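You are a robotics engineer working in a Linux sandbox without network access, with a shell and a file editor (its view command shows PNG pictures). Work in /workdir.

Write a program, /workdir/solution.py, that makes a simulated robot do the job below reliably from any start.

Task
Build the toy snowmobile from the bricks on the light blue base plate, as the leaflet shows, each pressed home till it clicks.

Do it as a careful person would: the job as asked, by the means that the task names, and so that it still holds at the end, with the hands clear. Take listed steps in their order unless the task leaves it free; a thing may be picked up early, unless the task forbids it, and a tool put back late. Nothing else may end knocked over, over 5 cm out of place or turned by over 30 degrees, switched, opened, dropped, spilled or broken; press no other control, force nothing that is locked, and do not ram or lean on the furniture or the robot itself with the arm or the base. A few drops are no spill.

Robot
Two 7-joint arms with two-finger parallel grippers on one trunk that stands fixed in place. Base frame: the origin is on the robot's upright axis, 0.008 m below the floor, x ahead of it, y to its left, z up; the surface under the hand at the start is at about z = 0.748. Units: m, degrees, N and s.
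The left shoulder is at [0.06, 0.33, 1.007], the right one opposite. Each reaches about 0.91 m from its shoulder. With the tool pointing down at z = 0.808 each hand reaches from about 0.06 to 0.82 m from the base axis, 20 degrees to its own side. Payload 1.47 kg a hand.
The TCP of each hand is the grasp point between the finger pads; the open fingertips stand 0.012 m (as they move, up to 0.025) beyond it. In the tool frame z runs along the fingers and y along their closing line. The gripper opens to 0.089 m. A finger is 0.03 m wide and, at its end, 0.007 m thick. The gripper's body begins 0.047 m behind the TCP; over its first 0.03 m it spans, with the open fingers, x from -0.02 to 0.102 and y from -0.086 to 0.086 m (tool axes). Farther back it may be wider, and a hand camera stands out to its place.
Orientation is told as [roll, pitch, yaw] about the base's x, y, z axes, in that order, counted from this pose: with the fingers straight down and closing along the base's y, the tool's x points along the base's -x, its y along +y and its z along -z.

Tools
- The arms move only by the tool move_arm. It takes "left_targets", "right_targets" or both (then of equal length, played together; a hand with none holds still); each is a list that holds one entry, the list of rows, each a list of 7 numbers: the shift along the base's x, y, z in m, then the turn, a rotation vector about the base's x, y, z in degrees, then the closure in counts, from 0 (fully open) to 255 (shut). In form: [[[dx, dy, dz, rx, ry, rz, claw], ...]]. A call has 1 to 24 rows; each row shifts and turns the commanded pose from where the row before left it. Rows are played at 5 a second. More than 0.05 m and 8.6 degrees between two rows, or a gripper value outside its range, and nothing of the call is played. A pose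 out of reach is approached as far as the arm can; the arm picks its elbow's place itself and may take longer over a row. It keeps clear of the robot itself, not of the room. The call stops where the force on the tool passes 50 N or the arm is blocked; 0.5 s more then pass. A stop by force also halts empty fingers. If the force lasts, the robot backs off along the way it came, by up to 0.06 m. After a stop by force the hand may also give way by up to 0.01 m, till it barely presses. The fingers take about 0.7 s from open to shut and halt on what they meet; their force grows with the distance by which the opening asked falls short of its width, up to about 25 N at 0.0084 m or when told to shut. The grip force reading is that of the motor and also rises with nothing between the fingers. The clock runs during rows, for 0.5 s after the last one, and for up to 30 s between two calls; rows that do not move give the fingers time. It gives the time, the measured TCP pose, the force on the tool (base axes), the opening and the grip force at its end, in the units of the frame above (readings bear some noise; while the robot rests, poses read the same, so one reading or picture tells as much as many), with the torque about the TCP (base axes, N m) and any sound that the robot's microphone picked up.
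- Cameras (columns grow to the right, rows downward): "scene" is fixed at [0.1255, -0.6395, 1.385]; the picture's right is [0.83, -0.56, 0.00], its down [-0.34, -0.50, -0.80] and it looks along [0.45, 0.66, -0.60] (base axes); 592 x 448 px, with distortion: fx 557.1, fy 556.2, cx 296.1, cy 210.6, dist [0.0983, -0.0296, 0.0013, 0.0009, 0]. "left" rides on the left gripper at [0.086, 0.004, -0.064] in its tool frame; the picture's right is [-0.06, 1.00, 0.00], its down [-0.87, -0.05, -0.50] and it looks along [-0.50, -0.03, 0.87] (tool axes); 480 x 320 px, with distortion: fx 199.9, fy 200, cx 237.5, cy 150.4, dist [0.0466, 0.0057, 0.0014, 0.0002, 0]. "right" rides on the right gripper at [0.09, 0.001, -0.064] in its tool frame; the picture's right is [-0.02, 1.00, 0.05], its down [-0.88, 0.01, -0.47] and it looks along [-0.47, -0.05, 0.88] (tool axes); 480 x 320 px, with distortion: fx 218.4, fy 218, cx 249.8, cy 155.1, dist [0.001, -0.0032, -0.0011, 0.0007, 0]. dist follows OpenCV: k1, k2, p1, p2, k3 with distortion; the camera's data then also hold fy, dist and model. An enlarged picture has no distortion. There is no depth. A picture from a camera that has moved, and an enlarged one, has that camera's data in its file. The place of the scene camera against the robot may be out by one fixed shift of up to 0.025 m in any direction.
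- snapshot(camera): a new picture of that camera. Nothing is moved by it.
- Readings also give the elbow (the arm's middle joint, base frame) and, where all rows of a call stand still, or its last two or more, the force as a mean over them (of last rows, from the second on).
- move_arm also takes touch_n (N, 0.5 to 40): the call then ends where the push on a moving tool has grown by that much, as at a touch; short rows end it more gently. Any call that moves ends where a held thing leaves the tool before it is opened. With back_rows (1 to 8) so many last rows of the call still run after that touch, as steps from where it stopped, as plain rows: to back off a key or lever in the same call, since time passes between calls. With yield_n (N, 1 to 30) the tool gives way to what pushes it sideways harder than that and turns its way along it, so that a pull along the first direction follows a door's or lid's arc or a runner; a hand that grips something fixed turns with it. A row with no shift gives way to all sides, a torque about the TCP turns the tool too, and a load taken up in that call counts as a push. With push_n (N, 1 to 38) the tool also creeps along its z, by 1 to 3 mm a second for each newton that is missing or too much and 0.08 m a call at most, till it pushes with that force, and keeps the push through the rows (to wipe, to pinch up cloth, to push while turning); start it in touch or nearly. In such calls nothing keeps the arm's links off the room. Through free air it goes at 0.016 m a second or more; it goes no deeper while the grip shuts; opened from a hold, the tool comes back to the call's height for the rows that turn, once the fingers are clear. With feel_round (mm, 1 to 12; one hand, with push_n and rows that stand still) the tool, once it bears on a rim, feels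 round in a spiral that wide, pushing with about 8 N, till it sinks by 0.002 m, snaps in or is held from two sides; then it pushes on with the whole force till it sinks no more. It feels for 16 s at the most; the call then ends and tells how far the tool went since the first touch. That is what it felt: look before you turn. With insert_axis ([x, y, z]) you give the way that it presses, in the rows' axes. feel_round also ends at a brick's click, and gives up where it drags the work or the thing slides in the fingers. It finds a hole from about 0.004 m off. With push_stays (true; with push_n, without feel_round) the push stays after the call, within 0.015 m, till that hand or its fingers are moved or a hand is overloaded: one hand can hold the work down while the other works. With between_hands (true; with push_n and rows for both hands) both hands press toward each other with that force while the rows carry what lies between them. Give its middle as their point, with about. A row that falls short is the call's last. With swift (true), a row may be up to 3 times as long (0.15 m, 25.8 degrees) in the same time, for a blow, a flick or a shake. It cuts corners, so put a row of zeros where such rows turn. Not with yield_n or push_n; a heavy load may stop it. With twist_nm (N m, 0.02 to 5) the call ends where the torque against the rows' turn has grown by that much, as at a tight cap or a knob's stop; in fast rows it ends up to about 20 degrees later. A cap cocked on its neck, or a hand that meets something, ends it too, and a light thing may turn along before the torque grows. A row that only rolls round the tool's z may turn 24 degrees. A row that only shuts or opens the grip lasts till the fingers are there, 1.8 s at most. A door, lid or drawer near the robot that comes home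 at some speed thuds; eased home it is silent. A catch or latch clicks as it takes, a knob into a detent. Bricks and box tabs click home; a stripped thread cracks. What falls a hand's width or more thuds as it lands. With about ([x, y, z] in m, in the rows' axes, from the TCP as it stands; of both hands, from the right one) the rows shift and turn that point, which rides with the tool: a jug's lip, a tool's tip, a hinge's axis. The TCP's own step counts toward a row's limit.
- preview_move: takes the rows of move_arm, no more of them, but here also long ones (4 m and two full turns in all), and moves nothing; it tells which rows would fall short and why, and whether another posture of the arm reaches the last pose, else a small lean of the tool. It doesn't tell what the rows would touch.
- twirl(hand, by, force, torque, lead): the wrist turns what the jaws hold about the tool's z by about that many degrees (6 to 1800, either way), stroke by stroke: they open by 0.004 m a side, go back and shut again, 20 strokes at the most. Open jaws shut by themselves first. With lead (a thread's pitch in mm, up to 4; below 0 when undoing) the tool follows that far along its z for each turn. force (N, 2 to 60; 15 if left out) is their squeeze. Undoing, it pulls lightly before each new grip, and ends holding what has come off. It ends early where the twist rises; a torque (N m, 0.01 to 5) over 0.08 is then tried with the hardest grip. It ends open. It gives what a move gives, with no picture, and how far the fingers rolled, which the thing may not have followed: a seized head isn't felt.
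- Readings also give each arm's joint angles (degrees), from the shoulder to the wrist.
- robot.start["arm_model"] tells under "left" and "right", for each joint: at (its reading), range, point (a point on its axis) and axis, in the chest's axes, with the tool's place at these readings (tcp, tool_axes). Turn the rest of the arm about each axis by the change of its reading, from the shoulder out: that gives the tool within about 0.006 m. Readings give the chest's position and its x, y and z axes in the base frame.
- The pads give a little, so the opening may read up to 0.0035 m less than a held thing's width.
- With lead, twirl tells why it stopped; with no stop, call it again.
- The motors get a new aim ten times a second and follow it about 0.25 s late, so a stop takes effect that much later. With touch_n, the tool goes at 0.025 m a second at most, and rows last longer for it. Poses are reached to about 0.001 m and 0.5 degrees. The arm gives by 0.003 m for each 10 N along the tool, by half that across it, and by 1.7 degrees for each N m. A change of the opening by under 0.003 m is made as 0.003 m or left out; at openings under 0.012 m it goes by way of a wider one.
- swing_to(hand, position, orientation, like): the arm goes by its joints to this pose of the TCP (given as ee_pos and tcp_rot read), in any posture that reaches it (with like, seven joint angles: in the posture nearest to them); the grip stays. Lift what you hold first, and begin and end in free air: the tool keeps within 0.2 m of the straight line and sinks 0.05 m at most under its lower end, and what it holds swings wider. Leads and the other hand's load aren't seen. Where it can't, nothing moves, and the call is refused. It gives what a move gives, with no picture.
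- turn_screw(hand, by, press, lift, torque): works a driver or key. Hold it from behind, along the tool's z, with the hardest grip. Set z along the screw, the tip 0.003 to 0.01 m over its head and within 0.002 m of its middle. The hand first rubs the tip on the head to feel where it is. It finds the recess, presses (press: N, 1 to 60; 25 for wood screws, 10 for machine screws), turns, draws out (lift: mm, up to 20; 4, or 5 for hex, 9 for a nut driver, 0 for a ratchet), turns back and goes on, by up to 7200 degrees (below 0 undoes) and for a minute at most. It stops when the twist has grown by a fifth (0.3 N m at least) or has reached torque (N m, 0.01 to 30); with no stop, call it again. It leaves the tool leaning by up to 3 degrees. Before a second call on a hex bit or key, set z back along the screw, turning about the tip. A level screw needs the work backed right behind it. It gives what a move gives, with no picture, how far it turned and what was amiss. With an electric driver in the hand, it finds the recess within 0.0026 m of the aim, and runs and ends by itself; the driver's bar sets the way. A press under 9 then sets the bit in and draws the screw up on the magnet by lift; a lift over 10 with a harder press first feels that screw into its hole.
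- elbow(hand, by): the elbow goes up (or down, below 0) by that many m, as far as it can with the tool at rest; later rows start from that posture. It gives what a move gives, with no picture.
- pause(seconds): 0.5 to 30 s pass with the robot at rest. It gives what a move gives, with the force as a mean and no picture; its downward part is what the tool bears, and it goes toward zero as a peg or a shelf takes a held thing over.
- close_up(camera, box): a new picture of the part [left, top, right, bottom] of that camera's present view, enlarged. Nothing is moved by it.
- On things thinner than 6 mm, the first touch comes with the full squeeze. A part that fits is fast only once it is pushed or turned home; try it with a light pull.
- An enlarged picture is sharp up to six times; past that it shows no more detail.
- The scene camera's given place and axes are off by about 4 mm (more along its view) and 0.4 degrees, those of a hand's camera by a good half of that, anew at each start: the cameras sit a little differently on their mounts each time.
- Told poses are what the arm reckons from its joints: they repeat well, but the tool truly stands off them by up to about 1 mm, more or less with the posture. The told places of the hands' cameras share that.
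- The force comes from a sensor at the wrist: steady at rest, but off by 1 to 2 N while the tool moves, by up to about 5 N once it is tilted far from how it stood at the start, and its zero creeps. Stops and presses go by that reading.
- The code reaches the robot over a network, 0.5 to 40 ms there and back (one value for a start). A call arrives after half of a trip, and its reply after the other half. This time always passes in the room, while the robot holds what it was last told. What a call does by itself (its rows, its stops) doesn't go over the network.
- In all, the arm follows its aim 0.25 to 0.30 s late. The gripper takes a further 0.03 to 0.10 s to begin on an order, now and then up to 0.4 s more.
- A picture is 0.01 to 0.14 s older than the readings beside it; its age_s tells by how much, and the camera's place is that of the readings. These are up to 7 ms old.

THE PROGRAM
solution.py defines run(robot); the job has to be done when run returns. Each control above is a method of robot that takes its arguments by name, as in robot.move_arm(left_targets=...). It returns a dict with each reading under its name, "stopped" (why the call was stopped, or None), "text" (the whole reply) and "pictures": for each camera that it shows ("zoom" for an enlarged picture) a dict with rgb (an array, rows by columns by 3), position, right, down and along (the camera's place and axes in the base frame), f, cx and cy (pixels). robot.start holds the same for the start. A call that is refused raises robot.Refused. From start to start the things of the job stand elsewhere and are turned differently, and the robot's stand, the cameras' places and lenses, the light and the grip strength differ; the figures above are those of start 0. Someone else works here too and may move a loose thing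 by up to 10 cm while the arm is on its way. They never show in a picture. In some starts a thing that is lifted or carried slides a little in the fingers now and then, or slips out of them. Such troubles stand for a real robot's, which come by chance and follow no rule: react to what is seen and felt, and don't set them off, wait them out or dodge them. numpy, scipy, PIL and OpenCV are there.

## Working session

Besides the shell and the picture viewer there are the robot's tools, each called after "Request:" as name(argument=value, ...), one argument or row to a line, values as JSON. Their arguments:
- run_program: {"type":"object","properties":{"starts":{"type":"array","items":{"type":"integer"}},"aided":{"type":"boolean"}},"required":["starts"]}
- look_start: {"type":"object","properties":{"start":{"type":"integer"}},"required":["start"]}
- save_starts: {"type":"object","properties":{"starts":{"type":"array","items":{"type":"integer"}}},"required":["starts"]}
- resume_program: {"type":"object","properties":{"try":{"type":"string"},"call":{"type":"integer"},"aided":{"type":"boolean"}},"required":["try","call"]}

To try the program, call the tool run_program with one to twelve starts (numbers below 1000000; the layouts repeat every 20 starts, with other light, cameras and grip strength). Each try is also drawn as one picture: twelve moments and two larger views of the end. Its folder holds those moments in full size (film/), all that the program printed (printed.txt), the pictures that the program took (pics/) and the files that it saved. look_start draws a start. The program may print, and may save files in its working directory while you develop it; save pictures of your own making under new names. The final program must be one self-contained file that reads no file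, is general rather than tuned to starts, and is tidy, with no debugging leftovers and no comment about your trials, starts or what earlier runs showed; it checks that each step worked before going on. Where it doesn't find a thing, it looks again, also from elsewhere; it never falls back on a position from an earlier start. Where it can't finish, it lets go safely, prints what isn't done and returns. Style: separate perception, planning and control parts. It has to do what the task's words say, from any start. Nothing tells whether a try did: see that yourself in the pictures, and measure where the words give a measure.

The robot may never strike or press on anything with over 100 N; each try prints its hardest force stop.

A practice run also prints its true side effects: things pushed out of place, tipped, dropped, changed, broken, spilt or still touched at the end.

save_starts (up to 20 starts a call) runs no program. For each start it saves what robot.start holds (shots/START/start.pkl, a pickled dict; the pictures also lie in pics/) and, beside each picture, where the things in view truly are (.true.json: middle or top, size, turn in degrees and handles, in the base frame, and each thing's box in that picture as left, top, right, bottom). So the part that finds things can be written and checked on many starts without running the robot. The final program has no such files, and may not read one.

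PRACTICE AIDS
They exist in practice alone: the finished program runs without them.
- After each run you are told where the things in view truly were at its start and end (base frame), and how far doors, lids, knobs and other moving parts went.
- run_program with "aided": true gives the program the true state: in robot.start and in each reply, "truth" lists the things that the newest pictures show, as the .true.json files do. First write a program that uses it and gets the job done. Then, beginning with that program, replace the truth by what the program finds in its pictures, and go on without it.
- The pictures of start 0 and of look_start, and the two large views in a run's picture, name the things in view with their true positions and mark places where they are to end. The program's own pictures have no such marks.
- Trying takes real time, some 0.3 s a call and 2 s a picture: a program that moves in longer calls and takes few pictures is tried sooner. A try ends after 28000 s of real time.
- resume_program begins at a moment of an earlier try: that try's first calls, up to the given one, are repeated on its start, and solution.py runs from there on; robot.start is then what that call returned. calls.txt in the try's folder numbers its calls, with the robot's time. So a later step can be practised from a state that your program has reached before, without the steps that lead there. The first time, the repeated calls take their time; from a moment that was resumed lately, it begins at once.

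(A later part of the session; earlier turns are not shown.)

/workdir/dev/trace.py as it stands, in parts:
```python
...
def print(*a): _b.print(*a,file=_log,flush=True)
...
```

```bash
cd /workdir && cat src/b_fit.py src/c_scene.py
```

```text
# ---------------------------------------------------------------------------------------------------------------
# Perception: pictures, and fitting known shapes to their edges
# ---------------------------------------------------------------------------------------------------------------

@dataclass
class View:
    """An undistorted picture, its camera's pose (x right, y down, z along) and the bodies that block it."""
    rgb: np.ndarray
    camera: np.ndarray
    focal: float
    centre: np.ndarray
    blockers: list = field(default_factory=list)
    known: object = True

    @property
    def eye(self):
        return self.camera[:3, 3]

    @cached_property
    def tones(self):
        """The picture with its dark tones spread out, so that edges on black bricks count too."""
        return cv2.GaussianBlur(np.log(self.rgb.astype(np.float32) + 40), (0, 0), 0.7)

    @cached_property
    def light(self):
        """The picture in amounts of light; only there a blurred edge is steepest at its true place."""
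        return cv2.GaussianBlur((self.rgb.astype(np.float32) / 255) ** 2.2, (0, 0), 0.7)

    def within(self, frame):
        """The same view with all places told in another frame."""
        back = inverse(frame)
        return replace(self, camera=back @ self.camera, blockers=[solid.placed(back) for solid in self.blockers])

    def project(self, points):
        local = (points - self.eye) @ self.camera[:3, :3]
        return self.focal * local[..., :2] / np.maximum(local[..., 2:], 1e-3) + self.centre

    def rays(self, pixels):
        flat = (np.asarray(pixels, float) - self.centre) / self.focal
        return np.concatenate([flat, np.ones_like(flat[..., :1])], axis=-1) @ self.camera[:3, :3].T

    def on_level(self, pixels, z):
        rays = self.rays(pixels)
        return self.eye + rays * (z - self.eye[2]) / np.minimum(rays[..., 2:], -1e-3)

    def frames(self, pixels, border=0.0):
        rows, columns = self.rgb.shape[:2]
        return ((pixels >= border) & (pixels <= np.array([columns, rows]) - 1 - border)).all(axis=-1)

    def shows(self, points, border=2.0):
        seen = self.frames(self.project(points), border)
        for solid in self.blockers:
            seen[seen] = ~solid.hides(points[seen], self.eye)
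        return seen

    def pixels_per_metre(self, point):
        return self.focal / max((point - self.eye) @ self.camera[:3, 2], 0.02)

    def from_above(self, middle, half, grain):
        """A square round a point as a camera at the same place, looking straight down, would show it."""
        count = 2 * int(half / grain) + 1
        offset = (middle - self.eye)[:2] / grain * (1, -1)
        plan = View(self.rgb, pose_from(np.diag([1.0, -1, -1]), self.eye), (self.eye[2] - middle[2]) / grain,
                    count // 2 - offset, self.blockers)
        pixels = self.project(plan.on_level(np.dstack(np.meshgrid(np.arange(count), np.arange(count))), middle[2]))
        blur = max(0.3, 0.4 * grain * self.pixels_per_metre(middle))
        plan.rgb = sample(cv2.GaussianBlur(self.rgb, (0, 0), blur), pixels)
        plan.known = self.frames(pixels, 2)
        return plan

    @cached_property
    def grain_field(self):
        """For each pixel the clearness of its edge times the cosine and sine of twice the edge's direction."""
        dx, dy = (cv2.Sobel(self.tones, cv2.CV_32F, i, 1 - i) / 8 for i in (1, 0))
        xx, yy, xy = (dx * dx).sum(axis=2), (dy * dy).sum(axis=2), (dx * dy).sum(axis=2)
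        scale = self.known / (xx + yy + 0.05 ** 2)
        return cv2.GaussianBlur(np.dstack([(xx - yy) * scale, 2 * xy * scale]).astype(np.float32), (0, 0), 0.6)


def sample(image, pixels):
    """The image's values at an array of pixel positions of any shape."""
    flat = np.asarray(pixels, np.float32).reshape(-1, 2)
    padded = np.concatenate([flat, np.zeros((1024 - len(flat) % 1024, 2), np.float32)]).reshape(-1, 1024, 2)
    values = cv2.remap(image, padded, None, cv2.INTER_LINEAR, borderMode=cv2.BORDER_REPLICATE)
    return values.reshape(-1, *image.shape[2:])[:len(flat)].reshape(*np.shape(pixels)[:-1], *image.shape[2:])


@dataclass
class Edges:
    """Points on a shape's edges, each with its direction, the normals of its two faces and its edge's number."""
    points: np.ndarray
    tangents: np.ndarray
    faces: np.ndarray
    number: np.ndarray
    on_stud: np.ndarray

    def __getitem__(self, chosen):
        return Edges(*(column[chosen] for column in vars(self).values()))

    def __len__(self):
        return len(self.points)

    def placed(self, pose):
        turn = pose[:3, :3].T
        return Edges(carry(pose, self.points), self.tangents @ turn, self.faces @ turn, self.number, self.on_stud)

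    @staticmethod
    def of(points, tangents, faces, on_stud=False):
        count = len(points)
        return Edges(points, np.broadcast_to(tangents, (count, 3)), np.broadcast_to(faces, (count, 2, 3)),
                     np.zeros(count, int), np.full(count, on_stud))

    @staticmethod
    def line(start, end, faces, spacing):
        count = max(2, round(np.linalg.norm(end - start) / spacing))
        return Edges.of(start + np.outer((np.arange(count) + 0.5) / count, end - start), unit(end - start), faces)

    @staticmethod
    def ring(middle, radius, spacing):
        count = 4 * max(2, round(np.pi * radius / spacing / 2))
        angles = np.arange(count) * 2 * np.pi / count
        outward = np.c_[np.cos(angles), np.sin(angles), np.zeros(count)]
        return Edges.of(middle + radius * outward, np.cross(UP, outward), np.array([UP, UP]), on_stud=True)

    @staticmethod
    def join(groups):
        joined = Edges(*(np.concatenate(columns) for columns in zip(*(vars(group).values() for group in groups))))
        firsts = np.cumsum([0] + [group.number.max(initial=0) + 1 for group in groups[:-1]])
        joined.number = joined.number + np.repeat(firsts, [len(group) for group in groups])
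        return joined


@lru_cache(maxsize=None)
def edges_of(kind, spacing):
    normals, corners, count = kind.solid.normals, kind.solid.corners, len(kind.profile)
    groups = []
    for i in range(count):
        after = (i + 1) % count
        groups += [Edges.line(corners[i], corners[after], normals[[i, count]], spacing),
                   Edges.line(corners[count + i], corners[count + after], normals[[i, count + 1]], spacing),
                   Edges.line(corners[after], corners[count + after], normals[[i, after]], spacing)]
    groups += [Edges.ring(stud, radius, 1.3 * spacing) for stud in kind.studs for radius in (STUD_RADIUS, STUD_BORE)]
    return Edges.join(groups)


class Shape:
    """Upright bricks that are joined to one body, each as its kind and its pose in the body's frame."""

    def __init__(self, parts, spacing=1.5 * MM):
        self.parts, self.solids = parts, [kind.solid.placed(pose) for kind, pose in parts]
        studs = np.vstack([carry(pose, kind.studs) for kind, pose in parts])
        self.studs = studs[self.bare(studs)]
        edges = Edges.join([edges_of(kind, spacing).placed(pose) for kind, pose in parts])
        self.edges = edges[self.bare(edges.points)]

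    def bare(self, points):
        return np.all([solid.gap(points) > -0.1 * MM for solid in self.solids], axis=0)

    def hidden_by_studs(self, points, eye):
        sight = eye - points
        rise = np.where(np.abs(sight[:, 2:]) < 1e-6, 1e-6, sight[:, 2:])
        top = (self.studs[:, 2] - 0.1 * MM - points[:, 2:]) / rise
        foot = top - STUD_HEIGHT / rise
        first, last = np.minimum(top, foot).clip(0), np.maximum(top, foot)
        dx, dy = self.studs[:, 0] - points[:, :1], self.studs[:, 1] - points[:, 1:2]
        run = np.maximum((sight[:, :2] ** 2).sum(axis=1, keepdims=True), 1e-12)
        nearest = np.clip((dx * sight[:, :1] + dy * sight[:, 1:2]) / run, first, last)
        miss = np.hypot(dx - nearest * sight[:, :1], dy - nearest * sight[:, 1:2])
        return ((last > first) & (miss < STUD_RADIUS + 0.3 * MM)).any(axis=1)

    def facing(self, eye):
        """The edges that the shape itself does not hide from an eye given in its own frame."""
        edges = self.edges
        edges = edges[(np.einsum("nfk,nk->nf", edges.faces, unit(eye - edges.points)) > 0.08).any(axis=1)]
        for solid in self.solids:
            edges = edges[~solid.hides(edges.points, eye, grown=-0.05 * MM)]
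        return edges[~self.hidden_by_studs(edges.points, eye)]

    def seen(self, view, pose):
        edges = self.facing(carry(inverse(pose), view.eye))
        return edges[view.shows(carry(pose, edges.points))]


@lru_cache(maxsize=None)
def shape_of(kind, spacing=1.5 * MM):
    return Shape([(kind, np.eye(4))], spacing)


def trace(view, edges, pose):
    """Where edge points fall in a picture, and the direction across the edge there."""
    pixels = view.project(carry(pose, edges.points))
    along = unit(view.project(carry(pose, edges.points + 1e-4 * edges.tangents)) - pixels)
    return pixels, np.c_[-along[:, 1], along[:, 0]]


def slopes_across(image, pixels, across, steps):
    """How fast the image changes on short lines across edge points, at all of the steps but the outermost."""
    line = pixels[:, None] + steps[None, :, None] * across[:, None]
    along = np.c_[across[:, 1], -across[:, 0]][:, None]
    profile = sum(sample(image, line + side * along) for side in (-1.2, 0.0, 1.2)) / 3
    return (profile[:, 2:] - profile[:, :-2]) / (steps[2] - steps[0])


def find_steps(view, pixels, across, reach):
    """Looks up to reach pixels across each edge point for a step in tone; gives its distance and its clearness."""
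    steps = np.arange(-np.ceil(reach) - 2, np.ceil(reach) + 2.1, 0.5 if reach < 6 else 1.0)
    slope = np.linalg.norm(slopes_across(view.tones, pixels, across, steps), axis=2)
    before, here, after, steps_here = slope[:, :-2], slope[:, 1:-1], slope[:, 2:], steps[2:-2]
    peak = (here >= before) & (here > after)
    merit = peak * np.sqrt(here) * np.exp(-0.5 * (steps_here / reach) ** 2)
    best = (np.arange(len(pixels)), merit.argmax(axis=1))
    distance, strength = steps_here[best[1]], here[best] * peak[best]
    if reach < 4:
        steps = np.arange(-3.5, 3.6, 0.5)
        slope = slopes_across(view.light, pixels + distance[:, None] * across, across, steps)
        slope = np.einsum("nsk,nk->ns", slope, unit(slope[:, slope.shape[1] // 2]))
        crest = (slope - 0.5 * slope.max(axis=1, keepdims=True)).clip(0) + 1e-9
        distance = distance + crest @ steps[1:-1] / crest.sum(axis=1)
    return distance, strength ** 2 / (strength ** 2 + 0.04 ** 2)


@dataclass
class Fit:
    """A pose, the share of all edge points and of those off the studs that pictures bear out, and their number."""
    pose: np.ndarray
    support: float = 0.0
    outline: float = 0.0
    count: int = 0

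    @staticmethod
    def of(pose, misses, clearness, on_stud):
        support = clearness * np.exp(-0.5 * (misses / 0.8) ** 2)
        return Fit(pose, support.mean(), support[~on_stud].sum() / max((~on_stud).sum(), 1), len(support))

    @property
    def evidence(self):
        """How many more points are borne out than chance would have."""
        return (self.support - 0.35) * self.count


ON_TABLE = np.array([0.05, 0.05, 0.15 * MM, 1e-4, 1e-4, 1.0])
LEVEL = np.array([0.05, 0.05, 0.01, 1e-3, 1e-3, 1.0])
NEARLY_LEVEL = np.array([0.05, 0.05, 0.01, 0.01, 0.01, 1.0])
PINCHED = np.array([0.05, 0.05, 0.05, 0.01, 1.0, 0.01])
FREE = np.array([0.05, 0.05, 0.05, 1.0, 1.0, 1.0])


def fit_shape(shape, views, guess, reach, leeway=ON_TABLE):
    """Moves a shape from a guess that is at most reach off till its edges lie on those in the pictures.

    leeway is the doubt in the guess: three shifts and three turns (radians), along the axes of the base frame.
    """
    pose = guess
    seen = [(view, shape.seen(view, pose)) for view in views]
    seen = [(view, edges) for view, edges in seen if len(edges) >= 10]
    if not seen:
        return Fit(guess)
    scales = [view.pixels_per_metre(pose[:3, 3]) for view, _ in seen]
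    rounds = 3 + max(0, int(np.ceil(np.log(reach * max(scales) / 1.5) / np.log(1.4))))
    for done in range(rounds):
        if done == rounds - 3 and reach > MM:
            seen = [(view, shape.seen(view, pose)) for view, _ in seen]
        rows, misses, weights, spans = [], [], [], []
        for (view, edges), scale in zip(seen, scales):
            span = max(1.5, reach * scale / 1.4 ** done)
            pixels, across = trace(view, edges, pose)
            distance, clearness = find_steps(view, pixels, across, span)
            points = carry(pose, edges.points)
            depth = (points - view.eye) @ view.camera[:3, 2]
            pull = np.c_[across * view.focal, -(across * (pixels - view.centre)).sum(axis=1)] / depth[:, None]
            pull = pull @ view.camera[:3, :3].T
            rows.append(np.c_[pull, np.cross(points - pose[:3, 3], pull)])
            misses.append(distance)
            weights.append(clearness)
            spans.append(np.full(len(edges), span))
        rows, misses, weights, spans = map(np.concatenate, (rows, misses, weights, spans))
        strayed = nudge_to(pose, guess)
        step = np.zeros(6)
        for softness in (0.8, 0.5, 0.35, 0.3):
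            trust = weights / (1 + ((misses - rows @ step) / (softness * spans)) ** 2) ** 2 / spans ** 2
            step = np.linalg.solve(rows.T @ (rows * trust[:, None]) + np.diag(leeway ** -2.0),
                                   rows.T @ (trust * misses) - strayed / leeway ** 2)
        pose = nudged(pose, step)
    return Fit.of(pose, misses - rows @ step, weights, np.concatenate([edges.on_stud for _, edges in seen]))


def weigh_shape(shape, view, pose):
    """How well a picture bears out a shape in just this pose."""
    edges = shape.seen(view, pose)
    if len(edges) < 10:
        return Fit(pose)
    return Fit.of(pose, *find_steps(view, *trace(view, edges, pose), 1.5), edges.on_stud)


def search_shapes(view, guesses, reach, grain=0.8 * MM):
    """Slides each guess, a shape with a pose, up to reach sideways; gives for each where its edges match best."""
    points = np.vstack([carry(pose, shape.edges.points[::5]) for shape, pose in guesses])
    middle = np.r_[(points.min(axis=0) + points.max(axis=0))[:2] / 2, np.median(points[:, 2])]
    radius = np.abs(view.on_level(view.project(points), middle[2]) - middle).max()
    plan = view.from_above(middle, min(radius, 0.11) + reach + 3 * MM, grain)
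    slack, found = int(reach / grain), []
    side = len(plan.rgb) - 2 * slack
    for shape, pose in guesses:
        pixels, across = trace(plan, shape.seen(plan, pose), pose)
        cells = np.round(pixels).astype(int) - slack
        inside = ((cells >= 0) & (cells < side)).all(axis=1)
        (columns, rows), (dx, dy) = cells[inside].T, across[inside].T
        template = np.zeros((side, side, 2), np.float32)
        np.add.at(template, (rows, columns), np.c_[dx * dx - dy * dy, 2 * dx * dy] / max(len(rows), 30))
        _, score, _, (column, row) = cv2.minMaxLoc(cv2.matchTemplate(plan.grain_field, template, cv2.TM_CCORR))
        found.append(Fit(shifted(pose, np.array([column - slack, slack - row, 0]) * grain), score, count=len(rows)))
    return found


# ---------------------------------------------------------------------------------------------------------------
# Perception: the table, the base plate, the leaflet and loose bricks
# ---------------------------------------------------------------------------------------------------------------

def tint_of(rgb):
    """Brightness, blue against red, and green against both, on a scale where a change of light only adds."""
    red, green, blue = np.moveaxis(np.log(np.asarray(rgb, np.float32) + 12), -1, 0)
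    return np.stack([(red + green + blue) / 3, blue - red, green - (red + blue) / 2], axis=-1)


def disc(radius):
    return cv2.getStructuringElement(cv2.MORPH_ELLIPSE, (2 * int(radius) + 1,) * 2)


def outlines(mask):
    return [contour[:, 0] for contour in
            cv2.findContours(mask.astype(np.uint8), cv2.RETR_EXTERNAL, cv2.CHAIN_APPROX_NONE)[0]]


def silhouette(view, solids, grown=0):
    mask = np.zeros(view.rgb.shape[:2], np.uint8)
    for solid in solids:
        pixels = view.project(solid.corners).clip(-2e4, 2e4)
        cv2.fillConvexPoly(mask, cv2.convexHull(np.round(pixels).astype(np.int32)), 1)
    return cv2.dilate(mask, disc(grown)) > 0


class Overview:
    """A wide picture seen as a map of the table: where wood shows, and where something else does."""
    GRAIN = 2.5 * MM

    def __init__(self, view, height):
        self.view, self.height = view, height
        ahead = view.on_level(view.centre, height)
        self.plan = view.from_above(ahead, 0.5, self.GRAIN)
        self.open = self.plan.known & ~silhouette(self.plan, view.blockers, 8)
        self.open[[0, -1]] = self.open[:, [0, -1]] = False
        self.tint = tint_of(self.plan.rgb)
        middle = np.pad(np.ones((len(self.open) - 240,) * 2, bool), 120)
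        warm = self.tint[self.open & middle]
        self.wood_tint = np.median(warm[warm[:, 1] <= np.percentile(warm[:, 1], 60)], axis=0)
        off = np.abs(self.tint - self.wood_tint)
        wood = (self.open & (off < [0.55, 0.2, 0.1]).all(axis=2)).astype(np.float32)
        for _ in range(2):
            usual = cv2.blur(self.tint * wood[..., None], (41, 41)) / (cv2.blur(wood, (41, 41))[..., None] + 1e-4)
            self.oddness = np.linalg.norm((self.tint - usual) / [0.3, 0.16, 0.1], axis=2)
            wood = (self.open & (self.oddness < 0.7)).astype(np.float32)
        wood = cv2.morphologyEx(wood.astype(np.uint8), cv2.MORPH_OPEN, disc(5))
        rim = cv2.convexHull(max(outlines(wood), key=cv2.contourArea, default=np.zeros((1, 2), np.int32)))
        self.table = cv2.fillConvexPoly(np.zeros_like(wood), rim, 1) > 0
        self.rim = self.plan.on_level(rim[:, 0], height)[:, :2]

    def spots(self, known):
        """The middles and sizes of the patches on the table that none of the known solids accounts for."""
        inside = cv2.erode(self.table.astype(np.uint8), disc(2)) > 0
        odd = inside & self.open & (self.oddness > 1) & ~silhouette(self.plan, known, 3)
        odd = cv2.morphologyEx(odd.astype(np.uint8), cv2.MORPH_CLOSE, disc(1))
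        odd = cv2.morphologyEx(odd, cv2.MORPH_OPEN, disc(2))
        patches = [patch for patch in outlines(odd) if cv2.contourArea(patch) * self.GRAIN ** 2 > (16 * MM) ** 2]
        circles = [cv2.minEnclosingCircle(patch) for patch in sorted(patches, key=cv2.contourArea, reverse=True)]
        return [(self.plan.on_level(middle, self.height + 8 * MM), radius * self.GRAIN) for middle, radius in circles]

    def paper_edge(self, inner, outer):
        """For pairs of points, from 0 to 1, how clearly paper shows at the first and wood at the second."""
        layers = np.dstack([self.tint - self.wood_tint, self.open]).astype(np.float32)
        paper, wood = (sample(layers, self.plan.project(points)) for points in (inner, outer))
        step = ((paper - wood)[..., :2] / 0.15).clip(0, 1).prod(axis=-1)
        return step * paper[..., 3] * wood[..., 3] * (np.abs(wood[..., :3]) < [0.7, 0.3, 0.15]).all(axis=-1)

    def plate_guesses(self):
        """Poses of the light blue patches, the one most like the base plate in size first."""
        off = self.tint - self.wood_tint
        blue = self.open & self.table & (off[..., 1] > 0.55) & (self.tint[..., 1] > 0.15) & (off[..., 0] > -0.5)
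        for step, radius in ((cv2.MORPH_CLOSE, 2), (cv2.MORPH_OPEN, 3), (cv2.MORPH_CLOSE, 16)):
            blue = cv2.morphologyEx(blue.astype(np.uint8), step, disc(radius))
        guesses = []
        for patch in outlines(blue):
            points = self.plan.on_level(patch, self.height + LAYER)[:, :2]
            (x, y), sides, yaw = cv2.minAreaRect(points.astype(np.float32))
            misfit = np.abs(np.sort(sides)[::-1] / BASE.size[:2] - 1).max()
            if misfit < 0.35:
                guesses.append((misfit, pose_at(x, y, self.height, yaw + 90 * (sides[1] > sides[0]))))
        return [pose for _, pose in sorted(guesses, key=lambda pair: pair[0])]


BOARD_WIDTH, BOARD_HEIGHT, BOARD_LEAN, BOARD_DEPTH = 0.42, 0.265, 0.135, 0.195
BOARD = Solid.prism([(0, 0), (BOARD_DEPTH, 0), (BOARD_LEAN, BOARD_HEIGHT)], BOARD_WIDTH)


def find_board(overviews):
    """The pose of the leaflet's foot: where paper lies just inside its lower border, and wood just outside."""
    rise, half = np.array([BOARD_LEAN, 0, BOARD_HEIGHT]), BOARD_WIDTH / 2
    border = [([0, y, 0], unit(rise)) for y in np.linspace(-0.95 * half, 0.95 * half, 16)]
    border += [([0, side * half, 0] + part * rise, [0, -side, 0]) for side in (-1, 1) for part in (0.04, 0.1, 0.2, 0.3)]
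    points, inward = (np.array(column) for column in zip(*border))
    best, merit = np.array([0.75, 0.0, 0.0]), 0.0
    for spans, steps, inset in (((0.3, 0.4, 45), (0.012, 0.02, 3), 9 * MM), ((0.012, 0.024, 3), (0.003, 0.004, 1), 5 * MM)):
        xs, ys, yaws = (middle + np.arange(-span, span + step / 2, step) for middle, span, step in zip(best, spans, steps))
        places = np.array([(x, y, overviews[0].height) for x in xs for y in ys])
        merits = np.zeros((len(yaws), len(places)))
        for row, yaw in zip(merits, yaws):
            inner, outer = (places[:, None] + carry(pose_at(yaw=yaw), points + way * inset * inward) for way in (1, -1))
            row += np.mean([overview.paper_edge(inner, outer) for overview in overviews], axis=(0, 2))
        turn, place = np.unravel_index(merits.argmax(), merits.shape)
        best, merit = np.r_[places[place, :2], yaws[turn]], merits.max()
    return Fit(pose_at(*best[:2], overviews[0].height, best[2]), merit)


@lru_cache(maxsize=4)
def model_shape(places):
    return Shape([(BASE, np.eye(4))] + [(place.kind, place.pose) for place in places])


def locate(shape, view, guesses, reach, leeway, tries=1):
    """The best fit of a shape that lies within reach of one of the guessed poses."""
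    found = sorted(search_shapes(view, [(shape, guess) for guess in guesses], reach), key=lambda fit: -fit.support)
    fits = [fit_shape(shape, [view], rough.pose, 2 * MM, leeway) for rough in found[:tries]]
    return max(fits, key=lambda fit: fit.support)


def locate_plate(shape, view, guesses, leeway):
    """The fit of the base plate and what is built on it, near the guesses, of which the first is the likeliest.

    Its edges fit nearly as well some rows of studs aside, so these poses are weighed against each other.
    """
    def merit(pose):
        return weigh_shape(shape, view, pose).evidence + 8 * (apart(pose, guesses[0])[0] < PITCH / 2)

    pose = locate(shape, view, guesses, 12 * MM, leeway).pose
    for axis, span in ((1, 2), (0, 3), (1, 1)):
        pose = max((shifted(pose, count * PITCH * pose[:3, axis]) for count in range(-span, span + 1)), key=merit)
    return fit_shape(shape, [view], pose, MM, leeway)


def edge_directions(view, middle, radius, count=3):
    """The yaws, but for quarter turns, along which most edges near a point run."""
    grain = view.from_above(middle, radius + 5 * MM, 0.8 * MM).grain_field
    angles = np.degrees(np.arctan2(-grain[..., 1], grain[..., 0])) / 2
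    votes = np.bincount(np.round(angles).astype(int).ravel() % 90, (grain ** 2).sum(axis=2).ravel() ** 2, 90)
    votes = sum(np.roll(votes, shift) * (3 - abs(shift)) for shift in range(-2, 3))
    yaws = []
    for _ in range(count):
        yaws.append(votes.argmax())
        votes[np.abs(wrap(np.arange(90) - yaws[-1], 90)) < 6] = -1
    return yaws


def colour_of(view, kind, pose, wood_tint):
    """The name of a brick's colour. The darker half of it tells, as glare turns any colour white."""
    inside = cv2.erode(silhouette(view, [kind.solid.placed(pose)]).astype(np.uint8), disc(2)) > 0
    tints = tint_of(view.rgb[inside & ~silhouette(view, view.blockers, 5)])
    if len(tints) < 30:
        return None
    darker = tints[tints[:, 0] <= np.median(tints[:, 0])]
    light, blue, green = np.median(darker, axis=0) - wood_tint
    if green < -0.25 and blue < 0:
        return "red"
    if green > 0.12 and blue < -0.45:
        return "yellow"
    if green > 0.3:
        return "green"
    if blue + wood_tint[1] > 0.45 and blue > 0.9:
        return "blue"
    return "black" if light < -1.0 else "white" if kind.colour == "white" else "grey"


def recognise(view, middle, radius, kinds, levels, wood_tint, tumbled):
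    """The kind and the fit that explain a spot best, or None. It may rest on any of the levels; if tumbled, anyhow."""
    guesses = [(kind, pose_at(*middle[:2], level, yaw + turn) @ rest)
               for yaw in edge_directions(view, middle, radius) for kind in kinds for level in levels
               for rest in kind.rests[:None if tumbled else 1]
               for turn in range(0, kind.period if abs(rest[2, 2]) > 0.99 else 360, 90)]
    found = search_shapes(view, [(shape_of(kind), pose) for kind, pose in guesses], max(radius - 10 * MM, 15 * MM))
    likely = sorted(zip(guesses, found), key=lambda pair: -(pair[1].support - 0.15) * np.sqrt(pair[1].count))
    fits = [(kind, fit_shape(shape_of(kind), [view], rough.pose, 2 * MM, ON_TABLE)) for (kind, _), rough in likely[:10]]
    fits = [(kind, fit) for kind, fit in fits if fit.support > 0.45 and fit.outline > 0.5
            and view.shows(carry(fit.pose, kind.solid.corners)).mean() > 0.8
            and colour_of(view, kind, fit.pose, wood_tint) == kind.colour]
    return max(fits, key=lambda pair: pair[1].evidence, default=None)


def fit_camera(sights, mount, plate, table):
    """The correction to a camera's mount that makes its sights of the base plate agree, that plate, and the misfit.

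    A sight is the hand's pose and the plate's pose in the camera's frame.
    """
    def misses(values):
        level = inverse(pose_at(values[6], values[7], table, values[8]))
        return np.array([twist_of(level @ hand @ pose_from_twist(values[:6]) @ mount @ seen) for hand, seen in sights])

    def weighted(values):
        return np.r_[(misses(values) / np.repeat([0.5 * MM, 0.003], 3)).ravel(), values[:6] / np.repeat([4 * MM, 0.008], 3)]

    values = least_squares(weighted, np.r_[np.zeros(6), plate[:2, 3], yaw_of(plate)], loss="soft_l1", x_scale="jac").x
    misfit = np.linalg.norm(misses(values)[:, :3], axis=1).max()
    return pose_from_twist(values[:6]), pose_at(values[6], values[7], table, values[8]), misfit
```

Request:
run_program(
  starts=[21,22,23,24,25,27,28,29],
)

```text
start 21: the program ran to its end; ended at 712 s after 554 calls; force stops 0; side effects: none; picture: runs/021_start21/film.png
truly, at the start (base frame, m): light blue base plate middle [0.546, -0.01, 0.737], turned -40.0 degrees; black one-by-four building plate middle [0.425, 0.362, 0.737], turned 68.0 degrees; black one-by-four building plate middle [0.378, 0.153, 0.737], turned -64.0 degrees; grey two-by-four building plate middle [0.531, -0.239, 0.737], turned 73.0 degrees; black two-by-four brick middle [0.456, -0.115, 0.744], turned 115.0 degrees; grey two-by-four brick middle [0.604, 0.222, 0.744], turned -78.0 degrees; red two-by-six building plate middle [0.667, 0.339, 0.737], turned -100.0 degrees; red two-by-two building plate middle [0.484, -0.206, 0.737], turned 105.0 degrees; black two-by-three brick middle [0.38, -0.189, 0.744], turned -75.0 degrees; red two-by-two brick middle [0.555, 0.152, 0.744], turned 66.0 degrees; red two-by-three sloped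 brick middle [0.534, 0.224, 0.744], turned 67.0 degrees; white two-by-two sloped brick middle [0.532, 0.345, 0.744], turned 89.0 degrees; green two-by-two brick middle [0.509, -0.347, 0.744], turned 83.0 degrees; yellow two-by-two brick middle [0.402, 0.259, 0.744], turned -84.0 degrees; purple peg middle [0.633, -0.525, 0.74], turned -164.0 degrees; yellow peg middle [0.524, -0.601, 0.74], turned -80.0 degrees
truly, at the end (base frame, m): light blue base plate middle [0.538, -0.009, 0.737], turned -39.0 degrees; black one-by-four building plate middle [0.486, 0.002, 0.744], turned -39.0 degrees; black one-by-four building plate middle [0.516, 0.04, 0.744], turned -39.0 degrees; grey two-by-four building plate middle [0.563, -0.03, 0.744], turned 141.0 degrees; black two-by-four brick middle [0.563, -0.03, 0.756], turned 141.0 degrees; grey two-by-four brick middle [0.513, 0.011, 0.756], turned -129.0 degrees; red two-by-six building plate middle [0.525, 0.001, 0.769], turned 141.0 degrees; red two-by-two building plate middle [0.575, -0.04, 0.769], turned 141.0 degrees; black two-by-three brick middle [0.569, -0.035, 0.782], turned -39.0 degrees; red two-by-two brick middle [0.538, -0.009, 0.782], turned 51.0 degrees; red two-by-three sloped brick middle [0.507, 0.016, 0.782], turned 141.0 degrees; white two-by-two sloped brick middle [0.525, 0.001, 0.801], turned 141.0 degrees; green two-by-two brick middle [0.563, -0.03, 0.801], turned 141.0 degrees; yellow two-by-two brick middle [0.563, -0.03, 0.82], turned -129.0 degrees; white peg tub middle [0.41, -0.609, 0.752], turned -136.0 degrees; yellow peg middle [0.524, -0.601, 0.74], turned -80.0 degrees

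start 22: the program ran to its end; ended at 737 s after 579 calls; force stops 0; side effects: none; picture: runs/021_start22/film.png
truly, at the start (base frame, m): light blue base plate middle [0.614, -0.015, 0.742], turned -42.0 degrees; black one-by-four building plate middle [0.603, 0.313, 0.742], turned 119.0 degrees; black one-by-four building plate middle [0.514, 0.153, 0.742], turned -59.0 degrees; grey two-by-four building plate middle [0.66, -0.174, 0.742], turned 108.0 degrees; black two-by-four brick middle [0.781, -0.217, 0.748], turned 107.0 degrees; grey two-by-four brick middle [0.495, -0.144, 0.748], turned 28.0 degrees; red two-by-six building plate middle [0.731, 0.271, 0.742], turned -98.0 degrees; red two-by-two building plate middle [0.519, -0.226, 0.742], turned 99.0 degrees; black two-by-three brick middle [0.618, 0.198, 0.748], turned -74.0 degrees; red two-by-two brick middle [0.664, 0.145, 0.748], turned 96.0 degrees; red two-by-three sloped brick middle [0.753, 0.116, 0.748], turned -89.0 degrees; white two-by-two sloped brick middle [0.474, 0.13, 0.748], turned 88.0 degrees; green two-by-two brick middle [0.569, -0.295, 0.748], turned 119.0 degrees; yellow two-by-two brick middle [0.492, 0.26, 0.748], turned -75.0 degrees
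truly, at the end (base frame, m): light blue base plate middle [0.579, 0.004, 0.742], turned -43.0 degrees; black one-by-four building plate middle [0.528, 0.02, 0.748], turned 136.0 degrees; black one-by-four building plate middle [0.561, 0.055, 0.748], turned -43.0 degrees; grey two-by-four building plate middle [0.602, -0.018, 0.748], turned 137.0 degrees; black two-by-four brick middle [0.602, -0.018, 0.761], turned 137.0 degrees; grey two-by-four brick middle [0.556, 0.026, 0.761], turned 47.0 degrees; red two-by-six building plate middle [0.567, 0.015, 0.774], turned -43.0 degrees; red two-by-two building plate middle [0.614, -0.029, 0.774], turned 137.0 degrees; black two-by-three brick middle [0.608, -0.023, 0.786], turned -43.0 degrees; red two-by-two brick middle [0.579, 0.004, 0.786], turned 46.0 degrees; red two-by-three sloped brick middle [0.55, 0.032, 0.786], turned 136.0 degrees; white two-by-two sloped brick middle [0.567, 0.015, 0.806], turned 136.0 degrees; green two-by-two brick middle [0.602, -0.018, 0.806], turned 137.0 degrees; yellow two-by-two brick middle [0.602, -0.018, 0.825], turned -133.0 degrees; white peg tub middle [0.553, -0.507, 0.755], turned -111.0 degrees

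start 23: the program ran to its end; ended at 690 s after 548 calls; force stops 0; side effects: none; picture: runs/021_start23/film.png
truly, at the start (base frame, m): light blue base plate middle [0.616, 0.009, 0.738], turned -50.0 degrees; black one-by-four building plate middle [0.492, 0.299, 0.738], turned 74.0 degrees; black one-by-four building plate middle [0.574, 0.239, 0.738], turned -93.0 degrees; grey two-by-four building plate middle [0.682, 0.369, 0.738], turned -54.0 degrees; black two-by-four brick middle [0.624, -0.285, 0.744], turned 63.0 degrees; grey two-by-four brick middle [0.536, 0.177, 0.744], turned 169.0 degrees; red two-by-six building plate middle [0.692, -0.143, 0.738], turned 77.0 degrees; red two-by-two building plate middle [0.592, -0.181, 0.738], turned 132.0 degrees; black two-by-three brick middle [0.77, 0.255, 0.744], turned -72.0 degrees; red two-by-two brick middle [0.634, 0.129, 0.744], turned 71.0 degrees; red two-by-three sloped brick middle [0.487, 0.099, 0.744], turned -171.0 degrees; white two-by-two sloped brick middle [0.718, 0.184, 0.744], turned 107.0 degrees; green two-by-two brick middle [0.75, -0.271, 0.744], turned 106.0 degrees; yellow two-by-two brick middle [0.477, -0.235, 0.744], turned -51.0 degrees
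truly, at the end (base frame, m): light blue base plate middle [0.613, 0.013, 0.738], turned -49.0 degrees; black one-by-four building plate middle [0.563, 0.033, 0.744], turned 131.0 degrees; black one-by-four building plate middle [0.599, 0.065, 0.744], turned -49.0 degrees; grey two-by-four building plate middle [0.634, -0.011, 0.744], turned -49.0 degrees; black two-by-four brick middle [0.634, -0.011, 0.757], turned 131.0 degrees; grey two-by-four brick middle [0.592, 0.037, 0.757], turned -139.0 degrees; red two-by-six building plate middle [0.602, 0.025, 0.77], turned 131.0 degrees; red two-by-two building plate middle [0.644, -0.024, 0.77], turned 131.0 degrees; black two-by-three brick middle [0.774, 0.256, 0.744], turned -72.0 degrees; red two-by-two brick middle [0.613, 0.013, 0.782], turned 41.0 degrees; red two-by-three sloped brick middle [0.586, 0.043, 0.782], turned 131.0 degrees; white two-by-two sloped brick middle [0.718, 0.184, 0.744], turned 107.0 degrees; green two-by-two brick middle [0.75, -0.271, 0.744], turned 106.0 degrees; yellow two-by-two brick middle [0.477, -0.235, 0.744], turned -51.0 degrees; white peg tub middle [0.496, -0.529, 0.752], turned -110.0 degrees; yellow peg middle [0.607, -0.56, 0.74], turned -99.0 degrees

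start 24: the program ran to its end; ended at 274 s after 204 calls; force stops 0; side effects: none; picture: runs/021_start24/film.png
truly, at the start (base frame, m): light blue base plate middle [0.633, 0.037, 0.745], turned -72.0 degrees; black one-by-four building plate middle [0.643, 0.386, 0.745], turned -99.0 degrees; black one-by-four building plate middle [0.476, 0.28, 0.745], turned -98.0 degrees; grey two-by-four building plate middle [0.423, 0.346, 0.745], turned 110.0 degrees; black two-by-four brick middle [0.737, 0.277, 0.752], turned -44.0 degrees; grey two-by-four brick middle [0.703, -0.272, 0.752], turned -86.0 degrees; red two-by-six building plate middle [0.463, -0.037, 0.745], turned 115.0 degrees; red two-by-two building plate middle [0.553, -0.22, 0.745], turned 48.0 degrees; black two-by-three brick middle [0.657, 0.211, 0.752], turned 17.0 degrees; red two-by-two brick middle [0.778, 0.076, 0.752], turned 120.0 degrees; red two-by-three sloped brick middle [0.569, 0.232, 0.752], turned -174.0 degrees; white two-by-two sloped brick middle [0.644, 0.271, 0.752], turned 78.0 degrees; green two-by-two brick middle [0.421, 0.169, 0.752], turned 102.0 degrees; yellow two-by-two brick middle [0.448, -0.198, 0.752], turned -76.0 degrees
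truly, at the end (base frame, m): light blue base plate middle [0.633, 0.038, 0.745], turned -71.0 degrees; black one-by-four building plate middle [0.644, 0.386, 0.745], turned -99.0 degrees; black one-by-four building plate middle [0.626, -0.015, 0.752], turned -71.0 degrees; grey two-by-four building plate middle [0.423, 0.346, 0.745], turned 110.0 degrees; black two-by-four brick middle [0.737, 0.277, 0.752], turned -44.0 degrees; grey two-by-four brick middle [0.703, -0.272, 0.752], turned -86.0 degrees; red two-by-six building plate middle [0.463, -0.037, 0.745], turned 115.0 degrees; red two-by-two building plate middle [0.553, -0.22, 0.745], turned 48.0 degrees; black two-by-three brick middle [0.657, 0.211, 0.752], turned 17.0 degrees; red two-by-two brick middle [0.778, 0.076, 0.752], turned 120.0 degrees; red two-by-three sloped brick middle [0.569, 0.232, 0.752], turned -174.0 degrees; white two-by-two sloped brick middle [0.644, 0.271, 0.752], turned 78.0 degrees; green two-by-two brick middle [0.421, 0.169, 0.752], turned 102.0 degrees; yellow two-by-two brick middle [0.448, -0.198, 0.752], turned -76.0 degrees; white peg tub middle [0.526, -0.487, 0.759], turned -71.0 degrees; yellow peg middle [0.631, -0.573, 0.749], turned -88.0 degrees

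start 25: the program ran to its end; ended at 286 s after 296 calls; force stops 0; side effects: none; picture: runs/021_start25/film.png
truly, at the start (base frame, m): light blue base plate middle [0.424, -0.075, 0.749], turned -129.0 degrees; black one-by-four building plate middle [0.446, 0.235, 0.749], turned -97.0 degrees; black one-by-four building plate middle [0.3, 0.144, 0.749], turned -80.0 degrees; grey two-by-four building plate middle [0.37, 0.132, 0.749], turned 109.0 degrees; black two-by-four brick middle [0.563, -0.371, 0.755], turned 96.0 degrees; grey two-by-four brick middle [0.614, 0.102, 0.755], turned 102.0 degrees; red two-by-six building plate middle [0.494, -0.21, 0.749], turned 84.0 degrees; red two-by-two building plate middle [0.34, -0.253, 0.749], turned 106.0 degrees; black two-by-three brick middle [0.347, 0.058, 0.755], turned -159.0 degrees; red two-by-two brick middle [0.497, -0.349, 0.755], turned 94.0 degrees; red two-by-three sloped brick middle [0.442, 0.078, 0.755], turned 73.0 degrees; white two-by-two sloped brick middle [0.7, 0.117, 0.755], turned 69.0 degrees; green two-by-two brick middle [0.504, 0.145, 0.755], turned 97.0 degrees; yellow two-by-two brick middle [0.616, -0.068, 0.755], turned -66.0 degrees; white peg tub middle [0.395, -0.614, 0.763], turned -89.0 degrees; leaflet middle [0.801, -0.163, 0.876], turned -95.0 degrees
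truly, at the end (base frame, m): light blue base plate middle [0.424, -0.075, 0.749], turned -129.0 degrees; black one-by-four building plate middle [0.446, 0.235, 0.749], turned -97.0 degrees; black one-by-four building plate middle [0.3, 0.144, 0.749], turned -80.0 degrees; grey two-by-four building plate middle [0.37, 0.132, 0.749], turned 109.0 degrees; black two-by-four brick middle [0.563, -0.371, 0.755], turned 96.0 degrees; grey two-by-four brick middle [0.614, 0.102, 0.755], turned 102.0 degrees; red two-by-six building plate middle [0.494, -0.21, 0.749], turned 84.0 degrees; red two-by-two building plate middle [0.34, -0.253, 0.749], turned 106.0 degrees; black two-by-three brick middle [0.347, 0.058, 0.755], turned -159.0 degrees; red two-by-two brick middle [0.497, -0.349, 0.755], turned 94.0 degrees; red two-by-three sloped brick middle [0.442, 0.078, 0.755], turned 73.0 degrees; white two-by-two sloped brick middle [0.7, 0.117, 0.755], turned 69.0 degrees; green two-by-two brick middle [0.504, 0.145, 0.755], turned 97.0 degrees; yellow two-by-two brick middle [0.616, -0.068, 0.755], turned -66.0 degrees; white peg tub middle [0.395, -0.614, 0.763], turned -89.0 degrees; yellow peg middle [0.567, -0.634, 0.751], turned -45.0 degrees

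start 27: the program ran to its end; ended at 44 s after 24 calls; force stops 0; side effects: none; picture: runs/021_start27/film.png
truly, at the start (base frame, m): light blue base plate middle [0.691, -0.023, 0.738], turned -86.0 degrees; black one-by-four building plate middle [0.685, 0.267, 0.738], turned -120.0 degrees; black one-by-four building plate middle [0.619, -0.079, 0.738], turned 84.0 degrees; grey two-by-four building plate middle [0.63, 0.252, 0.738], turned 78.0 degrees; black two-by-four brick middle [0.508, -0.024, 0.745], turned 57.0 degrees; grey two-by-four brick middle [0.745, 0.126, 0.745], turned 92.0 degrees; red two-by-six building plate middle [0.542, 0.21, 0.738], turned -82.0 degrees; red two-by-two building plate middle [0.656, -0.197, 0.738], turned 107.0 degrees; black two-by-three brick middle [0.486, 0.185, 0.745], turned -68.0 degrees; red two-by-two brick middle [0.595, 0.006, 0.745], turned 130.0 degrees; red two-by-three sloped brick middle [0.59, 0.111, 0.745], turned -145.0 degrees; white two-by-two sloped brick middle [0.607, -0.307, 0.745], turned 89.0 degrees; green two-by-two brick middle [0.72, 0.2, 0.745], turned 81.0 degrees; yellow two-by-two brick middle [0.686, -0.331, 0.745], turned -82.0 degrees
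truly, at the end (base frame, m): light blue base plate middle [0.753, -0.019, 0.738], turned -86.0 degrees; black one-by-four building plate middle [0.685, 0.267, 0.738], turned -120.0 degrees; black one-by-four building plate middle [0.619, -0.079, 0.738], turned 84.0 degrees; grey two-by-four building plate middle [0.63, 0.252, 0.738], turned 78.0 degrees; black two-by-four brick middle [0.508, -0.024, 0.745], turned 57.0 degrees; grey two-by-four brick middle [0.745, 0.126, 0.745], turned 92.0 degrees; red two-by-six building plate middle [0.542, 0.21, 0.738], turned -82.0 degrees; red two-by-two building plate middle [0.656, -0.197, 0.738], turned 107.0 degrees; black two-by-three brick middle [0.486, 0.185, 0.745], turned -68.0 degrees; red two-by-two brick middle [0.595, 0.006, 0.745], turned 130.0 degrees; red two-by-three sloped brick middle [0.59, 0.111, 0.745], turned -145.0 degrees; white two-by-two sloped brick middle [0.607, -0.307, 0.745], turned 89.0 degrees; green two-by-two brick middle [0.72, 0.2, 0.745], turned 81.0 degrees; yellow two-by-two brick middle [0.686, -0.331, 0.745], turned -82.0 degrees; white peg tub middle [0.533, -0.56, 0.751], turned -125.0 degrees

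start 28: the program ran to its end; ended at 276 s after 207 calls; force stops 0; side effects: none; picture: runs/021_start28/film.png
truly, at the start (base frame, m): light blue base plate middle [0.669, -0.198, 0.751], turned 68.0 degrees; black one-by-four building plate middle [0.541, -0.169, 0.751], turned -119.0 degrees; black one-by-four building plate middle [0.644, 0.295, 0.751], turned -60.0 degrees; grey two-by-four building plate middle [0.602, 0.177, 0.751], turned 62.0 degrees; black two-by-four brick middle [0.497, -0.001, 0.757], turned -63.0 degrees; grey two-by-four brick middle [0.419, -0.194, 0.757], turned -90.0 degrees; red two-by-six building plate middle [0.441, 0.135, 0.751], turned 93.0 degrees; red two-by-two building plate middle [0.473, -0.289, 0.751], turned 81.0 degrees; black two-by-three brick middle [0.402, -0.341, 0.757], turned 3.0 degrees; red two-by-two brick middle [0.57, 0.108, 0.757], turned 69.0 degrees; red two-by-three sloped brick middle [0.633, 0.018, 0.757], turned -89.0 degrees; white two-by-two sloped brick middle [0.511, 0.116, 0.757], turned 46.0 degrees; green two-by-two brick middle [0.808, 0.136, 0.757], turned 91.0 degrees; yellow two-by-two brick middle [0.798, 0.073, 0.757], turned -106.0 degrees
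truly, at the end (base frame, m): light blue base plate middle [0.67, -0.199, 0.751], turned 68.0 degrees; black one-by-four building plate middle [0.71, -0.163, 0.757], turned -112.0 degrees; black one-by-four building plate middle [0.646, 0.293, 0.751], turned -60.0 degrees; grey two-by-four building plate middle [0.602, 0.177, 0.751], turned 62.0 degrees; black two-by-four brick middle [0.497, -0.001, 0.757], turned -63.0 degrees; grey two-by-four brick middle [0.419, -0.194, 0.757], turned -90.0 degrees; red two-by-six building plate middle [0.441, 0.135, 0.751], turned 93.0 degrees; red two-by-two building plate middle [0.473, -0.289, 0.751], turned 81.0 degrees; black two-by-three brick middle [0.402, -0.341, 0.757], turned 3.0 degrees; red two-by-two brick middle [0.57, 0.108, 0.757], turned 69.0 degrees; red two-by-three sloped brick middle [0.633, 0.018, 0.757], turned -89.0 degrees; white two-by-two sloped brick middle [0.511, 0.116, 0.757], turned 46.0 degrees; green two-by-two brick middle [0.808, 0.136, 0.757], turned 91.0 degrees; yellow two-by-two brick middle [0.798, 0.073, 0.757], turned -106.0 degrees; white peg tub middle [0.407, -0.62, 0.765], turned -96.0 degrees

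start 29: the program crashed; ended at 186 s after 126 calls; force stops 0; side effects: none; picture: runs/021_start29/film.png
truly, at the start (base frame, m): light blue base plate middle [0.669, -0.009, 0.749], turned 91.0 degrees; black one-by-four building plate middle [0.482, 0.266, 0.749], turned 129.0 degrees; black one-by-four building plate middle [0.697, -0.243, 0.749], turned 101.0 degrees; grey two-by-four building plate middle [0.615, 0.327, 0.749], turned -42.0 degrees; black two-by-four brick middle [0.532, -0.048, 0.755], turned 78.0 degrees; grey two-by-four brick middle [0.687, 0.235, 0.755], turned 101.0 degrees; red two-by-six building plate middle [0.551, 0.227, 0.749], turned -98.0 degrees; red two-by-two building plate middle [0.628, -0.291, 0.749], turned 130.0 degrees; black two-by-three brick middle [0.721, 0.135, 0.755], turned -109.0 degrees; red two-by-two brick middle [0.516, 0.113, 0.755], turned 72.0 degrees; red two-by-three sloped brick middle [0.552, -0.229, 0.755], turned -71.0 degrees; white two-by-two sloped brick middle [0.661, 0.129, 0.755], turned 85.0 degrees; green two-by-two brick middle [0.633, 0.18, 0.755], turned 75.0 degrees; yellow two-by-two brick middle [0.553, -0.33, 0.755], turned -93.0 degrees
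truly, at the end (base frame, m): light blue base plate middle [0.661, 0.031, 0.749], turned 94.0 degrees; black one-by-four building plate middle [0.682, 0.081, 0.755], turned 94.0 degrees; black one-by-four building plate middle [0.697, -0.243, 0.749], turned 101.0 degrees; grey two-by-four building plate middle [0.615, 0.327, 0.749], turned -42.0 degrees; black two-by-four brick middle [0.532, -0.048, 0.755], turned 78.0 degrees; grey two-by-four brick middle [0.687, 0.235, 0.755], turned 101.0 degrees; red two-by-six building plate middle [0.551, 0.227, 0.749], turned -98.0 degrees; red two-by-two building plate middle [0.628, -0.291, 0.749], turned 130.0 degrees; black two-by-three brick middle [0.721, 0.135, 0.755], turned -109.0 degrees; red two-by-two brick middle [0.516, 0.113, 0.755], turned 72.0 degrees; red two-by-three sloped brick middle [0.552, -0.229, 0.755], turned -71.0 degrees; white two-by-two sloped brick middle [0.661, 0.129, 0.755], turned 85.0 degrees; green two-by-two brick middle [0.633, 0.18, 0.755], turned 75.0 degrees; yellow two-by-two brick middle [0.553, -0.33, 0.755], turned -93.0 degrees; white peg tub middle [0.568, -0.611, 0.764], turned -135.0 degrees
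```

```bash
cd /workdir; cat > dev/sum.py <<'E'
import re,sys,glob
for d in sorted(glob.glob(f'/workdir/runs/{sys.argv[1]}*')):
    out=''; clicks=0; n=0
    for l in open(d+'/log.txt'):
        m=re.match(r'  \[(\d+)\]',l)
        if m:
            n=int(m[1]); h=re.search(r"heard: ([^']*)",l)
            if h:
                clicks+=h[1].count('click')
                if h[1].replace('click','').strip(', '): out+=f' [{n}:{h[1]}]'
            if 'passed its limit' in l: out+=f' [{n}:FORCE]'
        elif l.startswith('====='):
            w=l.split(); out+=f" | {w[1][:3]}{w[2]}{w[3][0]} {w[4]}{'' if 'final=True' in l else '~'}@{n}"
        elif l.startswith('PRESS'): out+=' '+l.split()[1][0]+('C' if 'True' in l else '')
        elif l.startswith(('Step','Stop','DRAW','Not ','NOTE')) and not l.startswith('Not done'): out+=f' <<{n} '+l.strip()[:110]+'>>'
    print('##',d.split('/')[-1],'clicks',clicks,out)
E
python3 dev/sum.py 021; grep -A22 CRASH runs/021_start29/log.txt | tail -12
```

```text
## 021_start21 clicks 13  | bla1x4p L@52 g tC | bla1x4p L@95 g tC | gre2x4p R@138 g tC | gre2x4b L@188 gC | bla2x4b R@214 gC | red2x2p R@252 gC | red2x6p L@276 g tC | red2x3s L@322 gC | red2x2b L@359 gC | bla2x3b R@384 gC | gre2x2b R@410 <<418 Step 7: the right hand was stopped on its way: stopped in row 6 (right hand): the held thing left the tool; th>> | gre2x2b R@430 <<440 Step 7: the right hand was stopped on its way: stopped in row 8 (right hand): the held thing left the tool; th>> | gre2x2b R@450 gC | whi2x2s L@472 g tC | yel2x2b L@508 g tC
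## 021_start22 clicks 13  | bla1x4p L@59 g tC | bla1x4p L@102 g tC | gre2x4p R@138 g tC | gre2x4b R@185 gC | bla2x4b R~@209 | bla2x4b R@223 gC | red2x2p R@244 g gC | red2x6p L@289 g tC | red2x3s L@325 <<328 Step 6: the left hand was stopped on its way: out of reach.>> | red2x3s L@346 g t t tC | red2x2b L@419 g tC | bla2x3b L@468 gC | gre2x2b R@494 gC | whi2x2s L@519 gC | yel2x2b L@542 <<545 Step 8: the yellow 2x2 brick is not where it was.>> | yel2x2b L@550 gC
## 021_start23 clicks 9  | bla1x4p L@67 <<92 Step 2: the black 1x4 plate does not get down to its studs.>> | bla1x4p L@121 g tC | bla1x4p L@157 <<165 Step 2: the left hand was stopped on its way: out of reach.>> | bla1x4p L@193 g tC | gre2x4p L@230 g tC | gre2x4b L@275 gC | bla2x4b R@301 gC | red2x2p R@329 gC | red2x6p R@354 g tC | red2x3s L@393 gC | red2x2b L@423 gC | bla2x3b L@446 <<454 Step 6: the left hand was stopped on its way: out of reach.>> | bla2x3b L@478 <<487 Step 6: the left hand was stopped on its way: out of reach.>> | bla2x3b L@512 <<522 Step 6: the left hand was stopped on its way: out of reach.>> <<544 Stopping: the black 2x3 brick could not be put on.>>
## 021_start24 clicks 1  | bla1x4p L@61 g tC | bla1x4p L@98 <<106 Step 2: the left hand was stopped on its way: out of reach.>> | bla1x4p L@131 <<140 Step 2: the left hand was stopped on its way: out of reach.>> | bla1x4p L@166 <<175 Step 2: the left hand was stopped on its way: out of reach.>> <<200 Stopping: the black 1x4 plate could not be put on.>>
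## 021_start25 clicks 0  | bla1x4p L@65 <<74 Step 2: the base plate is not where it was.>> | bla1x4p L@140 <<149 Step 2: the black 1x4 plate is not where it was.>> | bla1x4p L@213 <<225 Step 2: the fingers did not get hold of the black 1x4 plate.>> <<288 Stopping: the black 1x4 plate could not be put on.>>
## 021_start27 clicks 0  <<22 Stopping: the base plate is not where it was.>>
## 021_start28 clicks 1  | bla1x4p R@57 g tC | bla1x4p L~@98 <<107 Step 2: the left hand was stopped on its way: out of reach.>> | bla1x4p L~@132 <<142 Step 2: the left hand was stopped on its way: out of reach.>> | bla1x4p L~@167 <<177 Step 2: the left hand was stopped on its way: out of reach.>> <<201 Stopping: the black 1x4 plate could not be put on.>>
## 021_start29 clicks 1  | bla1x4p L@51 g tC | bla1x4p R@119 <<122 Step 2: the left hand fell short of its goal.>> <<125 Stopping: the left hand fell short of its goal.>> <<126 Stop CRASH Traceback (most recent call last):>>
    try: _run(robot)
         ~~~~^^^^^^^
  File "solution.py", line 1705, in run
    job.crew.park(arm)
    ~~~~~~~~~~~~~^^^^^
  File "solution.py", line 1291, in park
    self.move(arm, goal @ pose_at(yaw=arm.limb.easy_yaw(goal) + wound))
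    ~~~~~~~~~^^^^^^^^^^^^^^^^^^^^^^^^^^^^^^^^^^^^^^^^^^^^^^^^^^^^^^^^^^
  File "solution.py", line 1314, in move
    raise Trouble(f"the {arm.side} hand fell short of its goal")
<run_path>.Trouble: the left hand fell short of its goal
```

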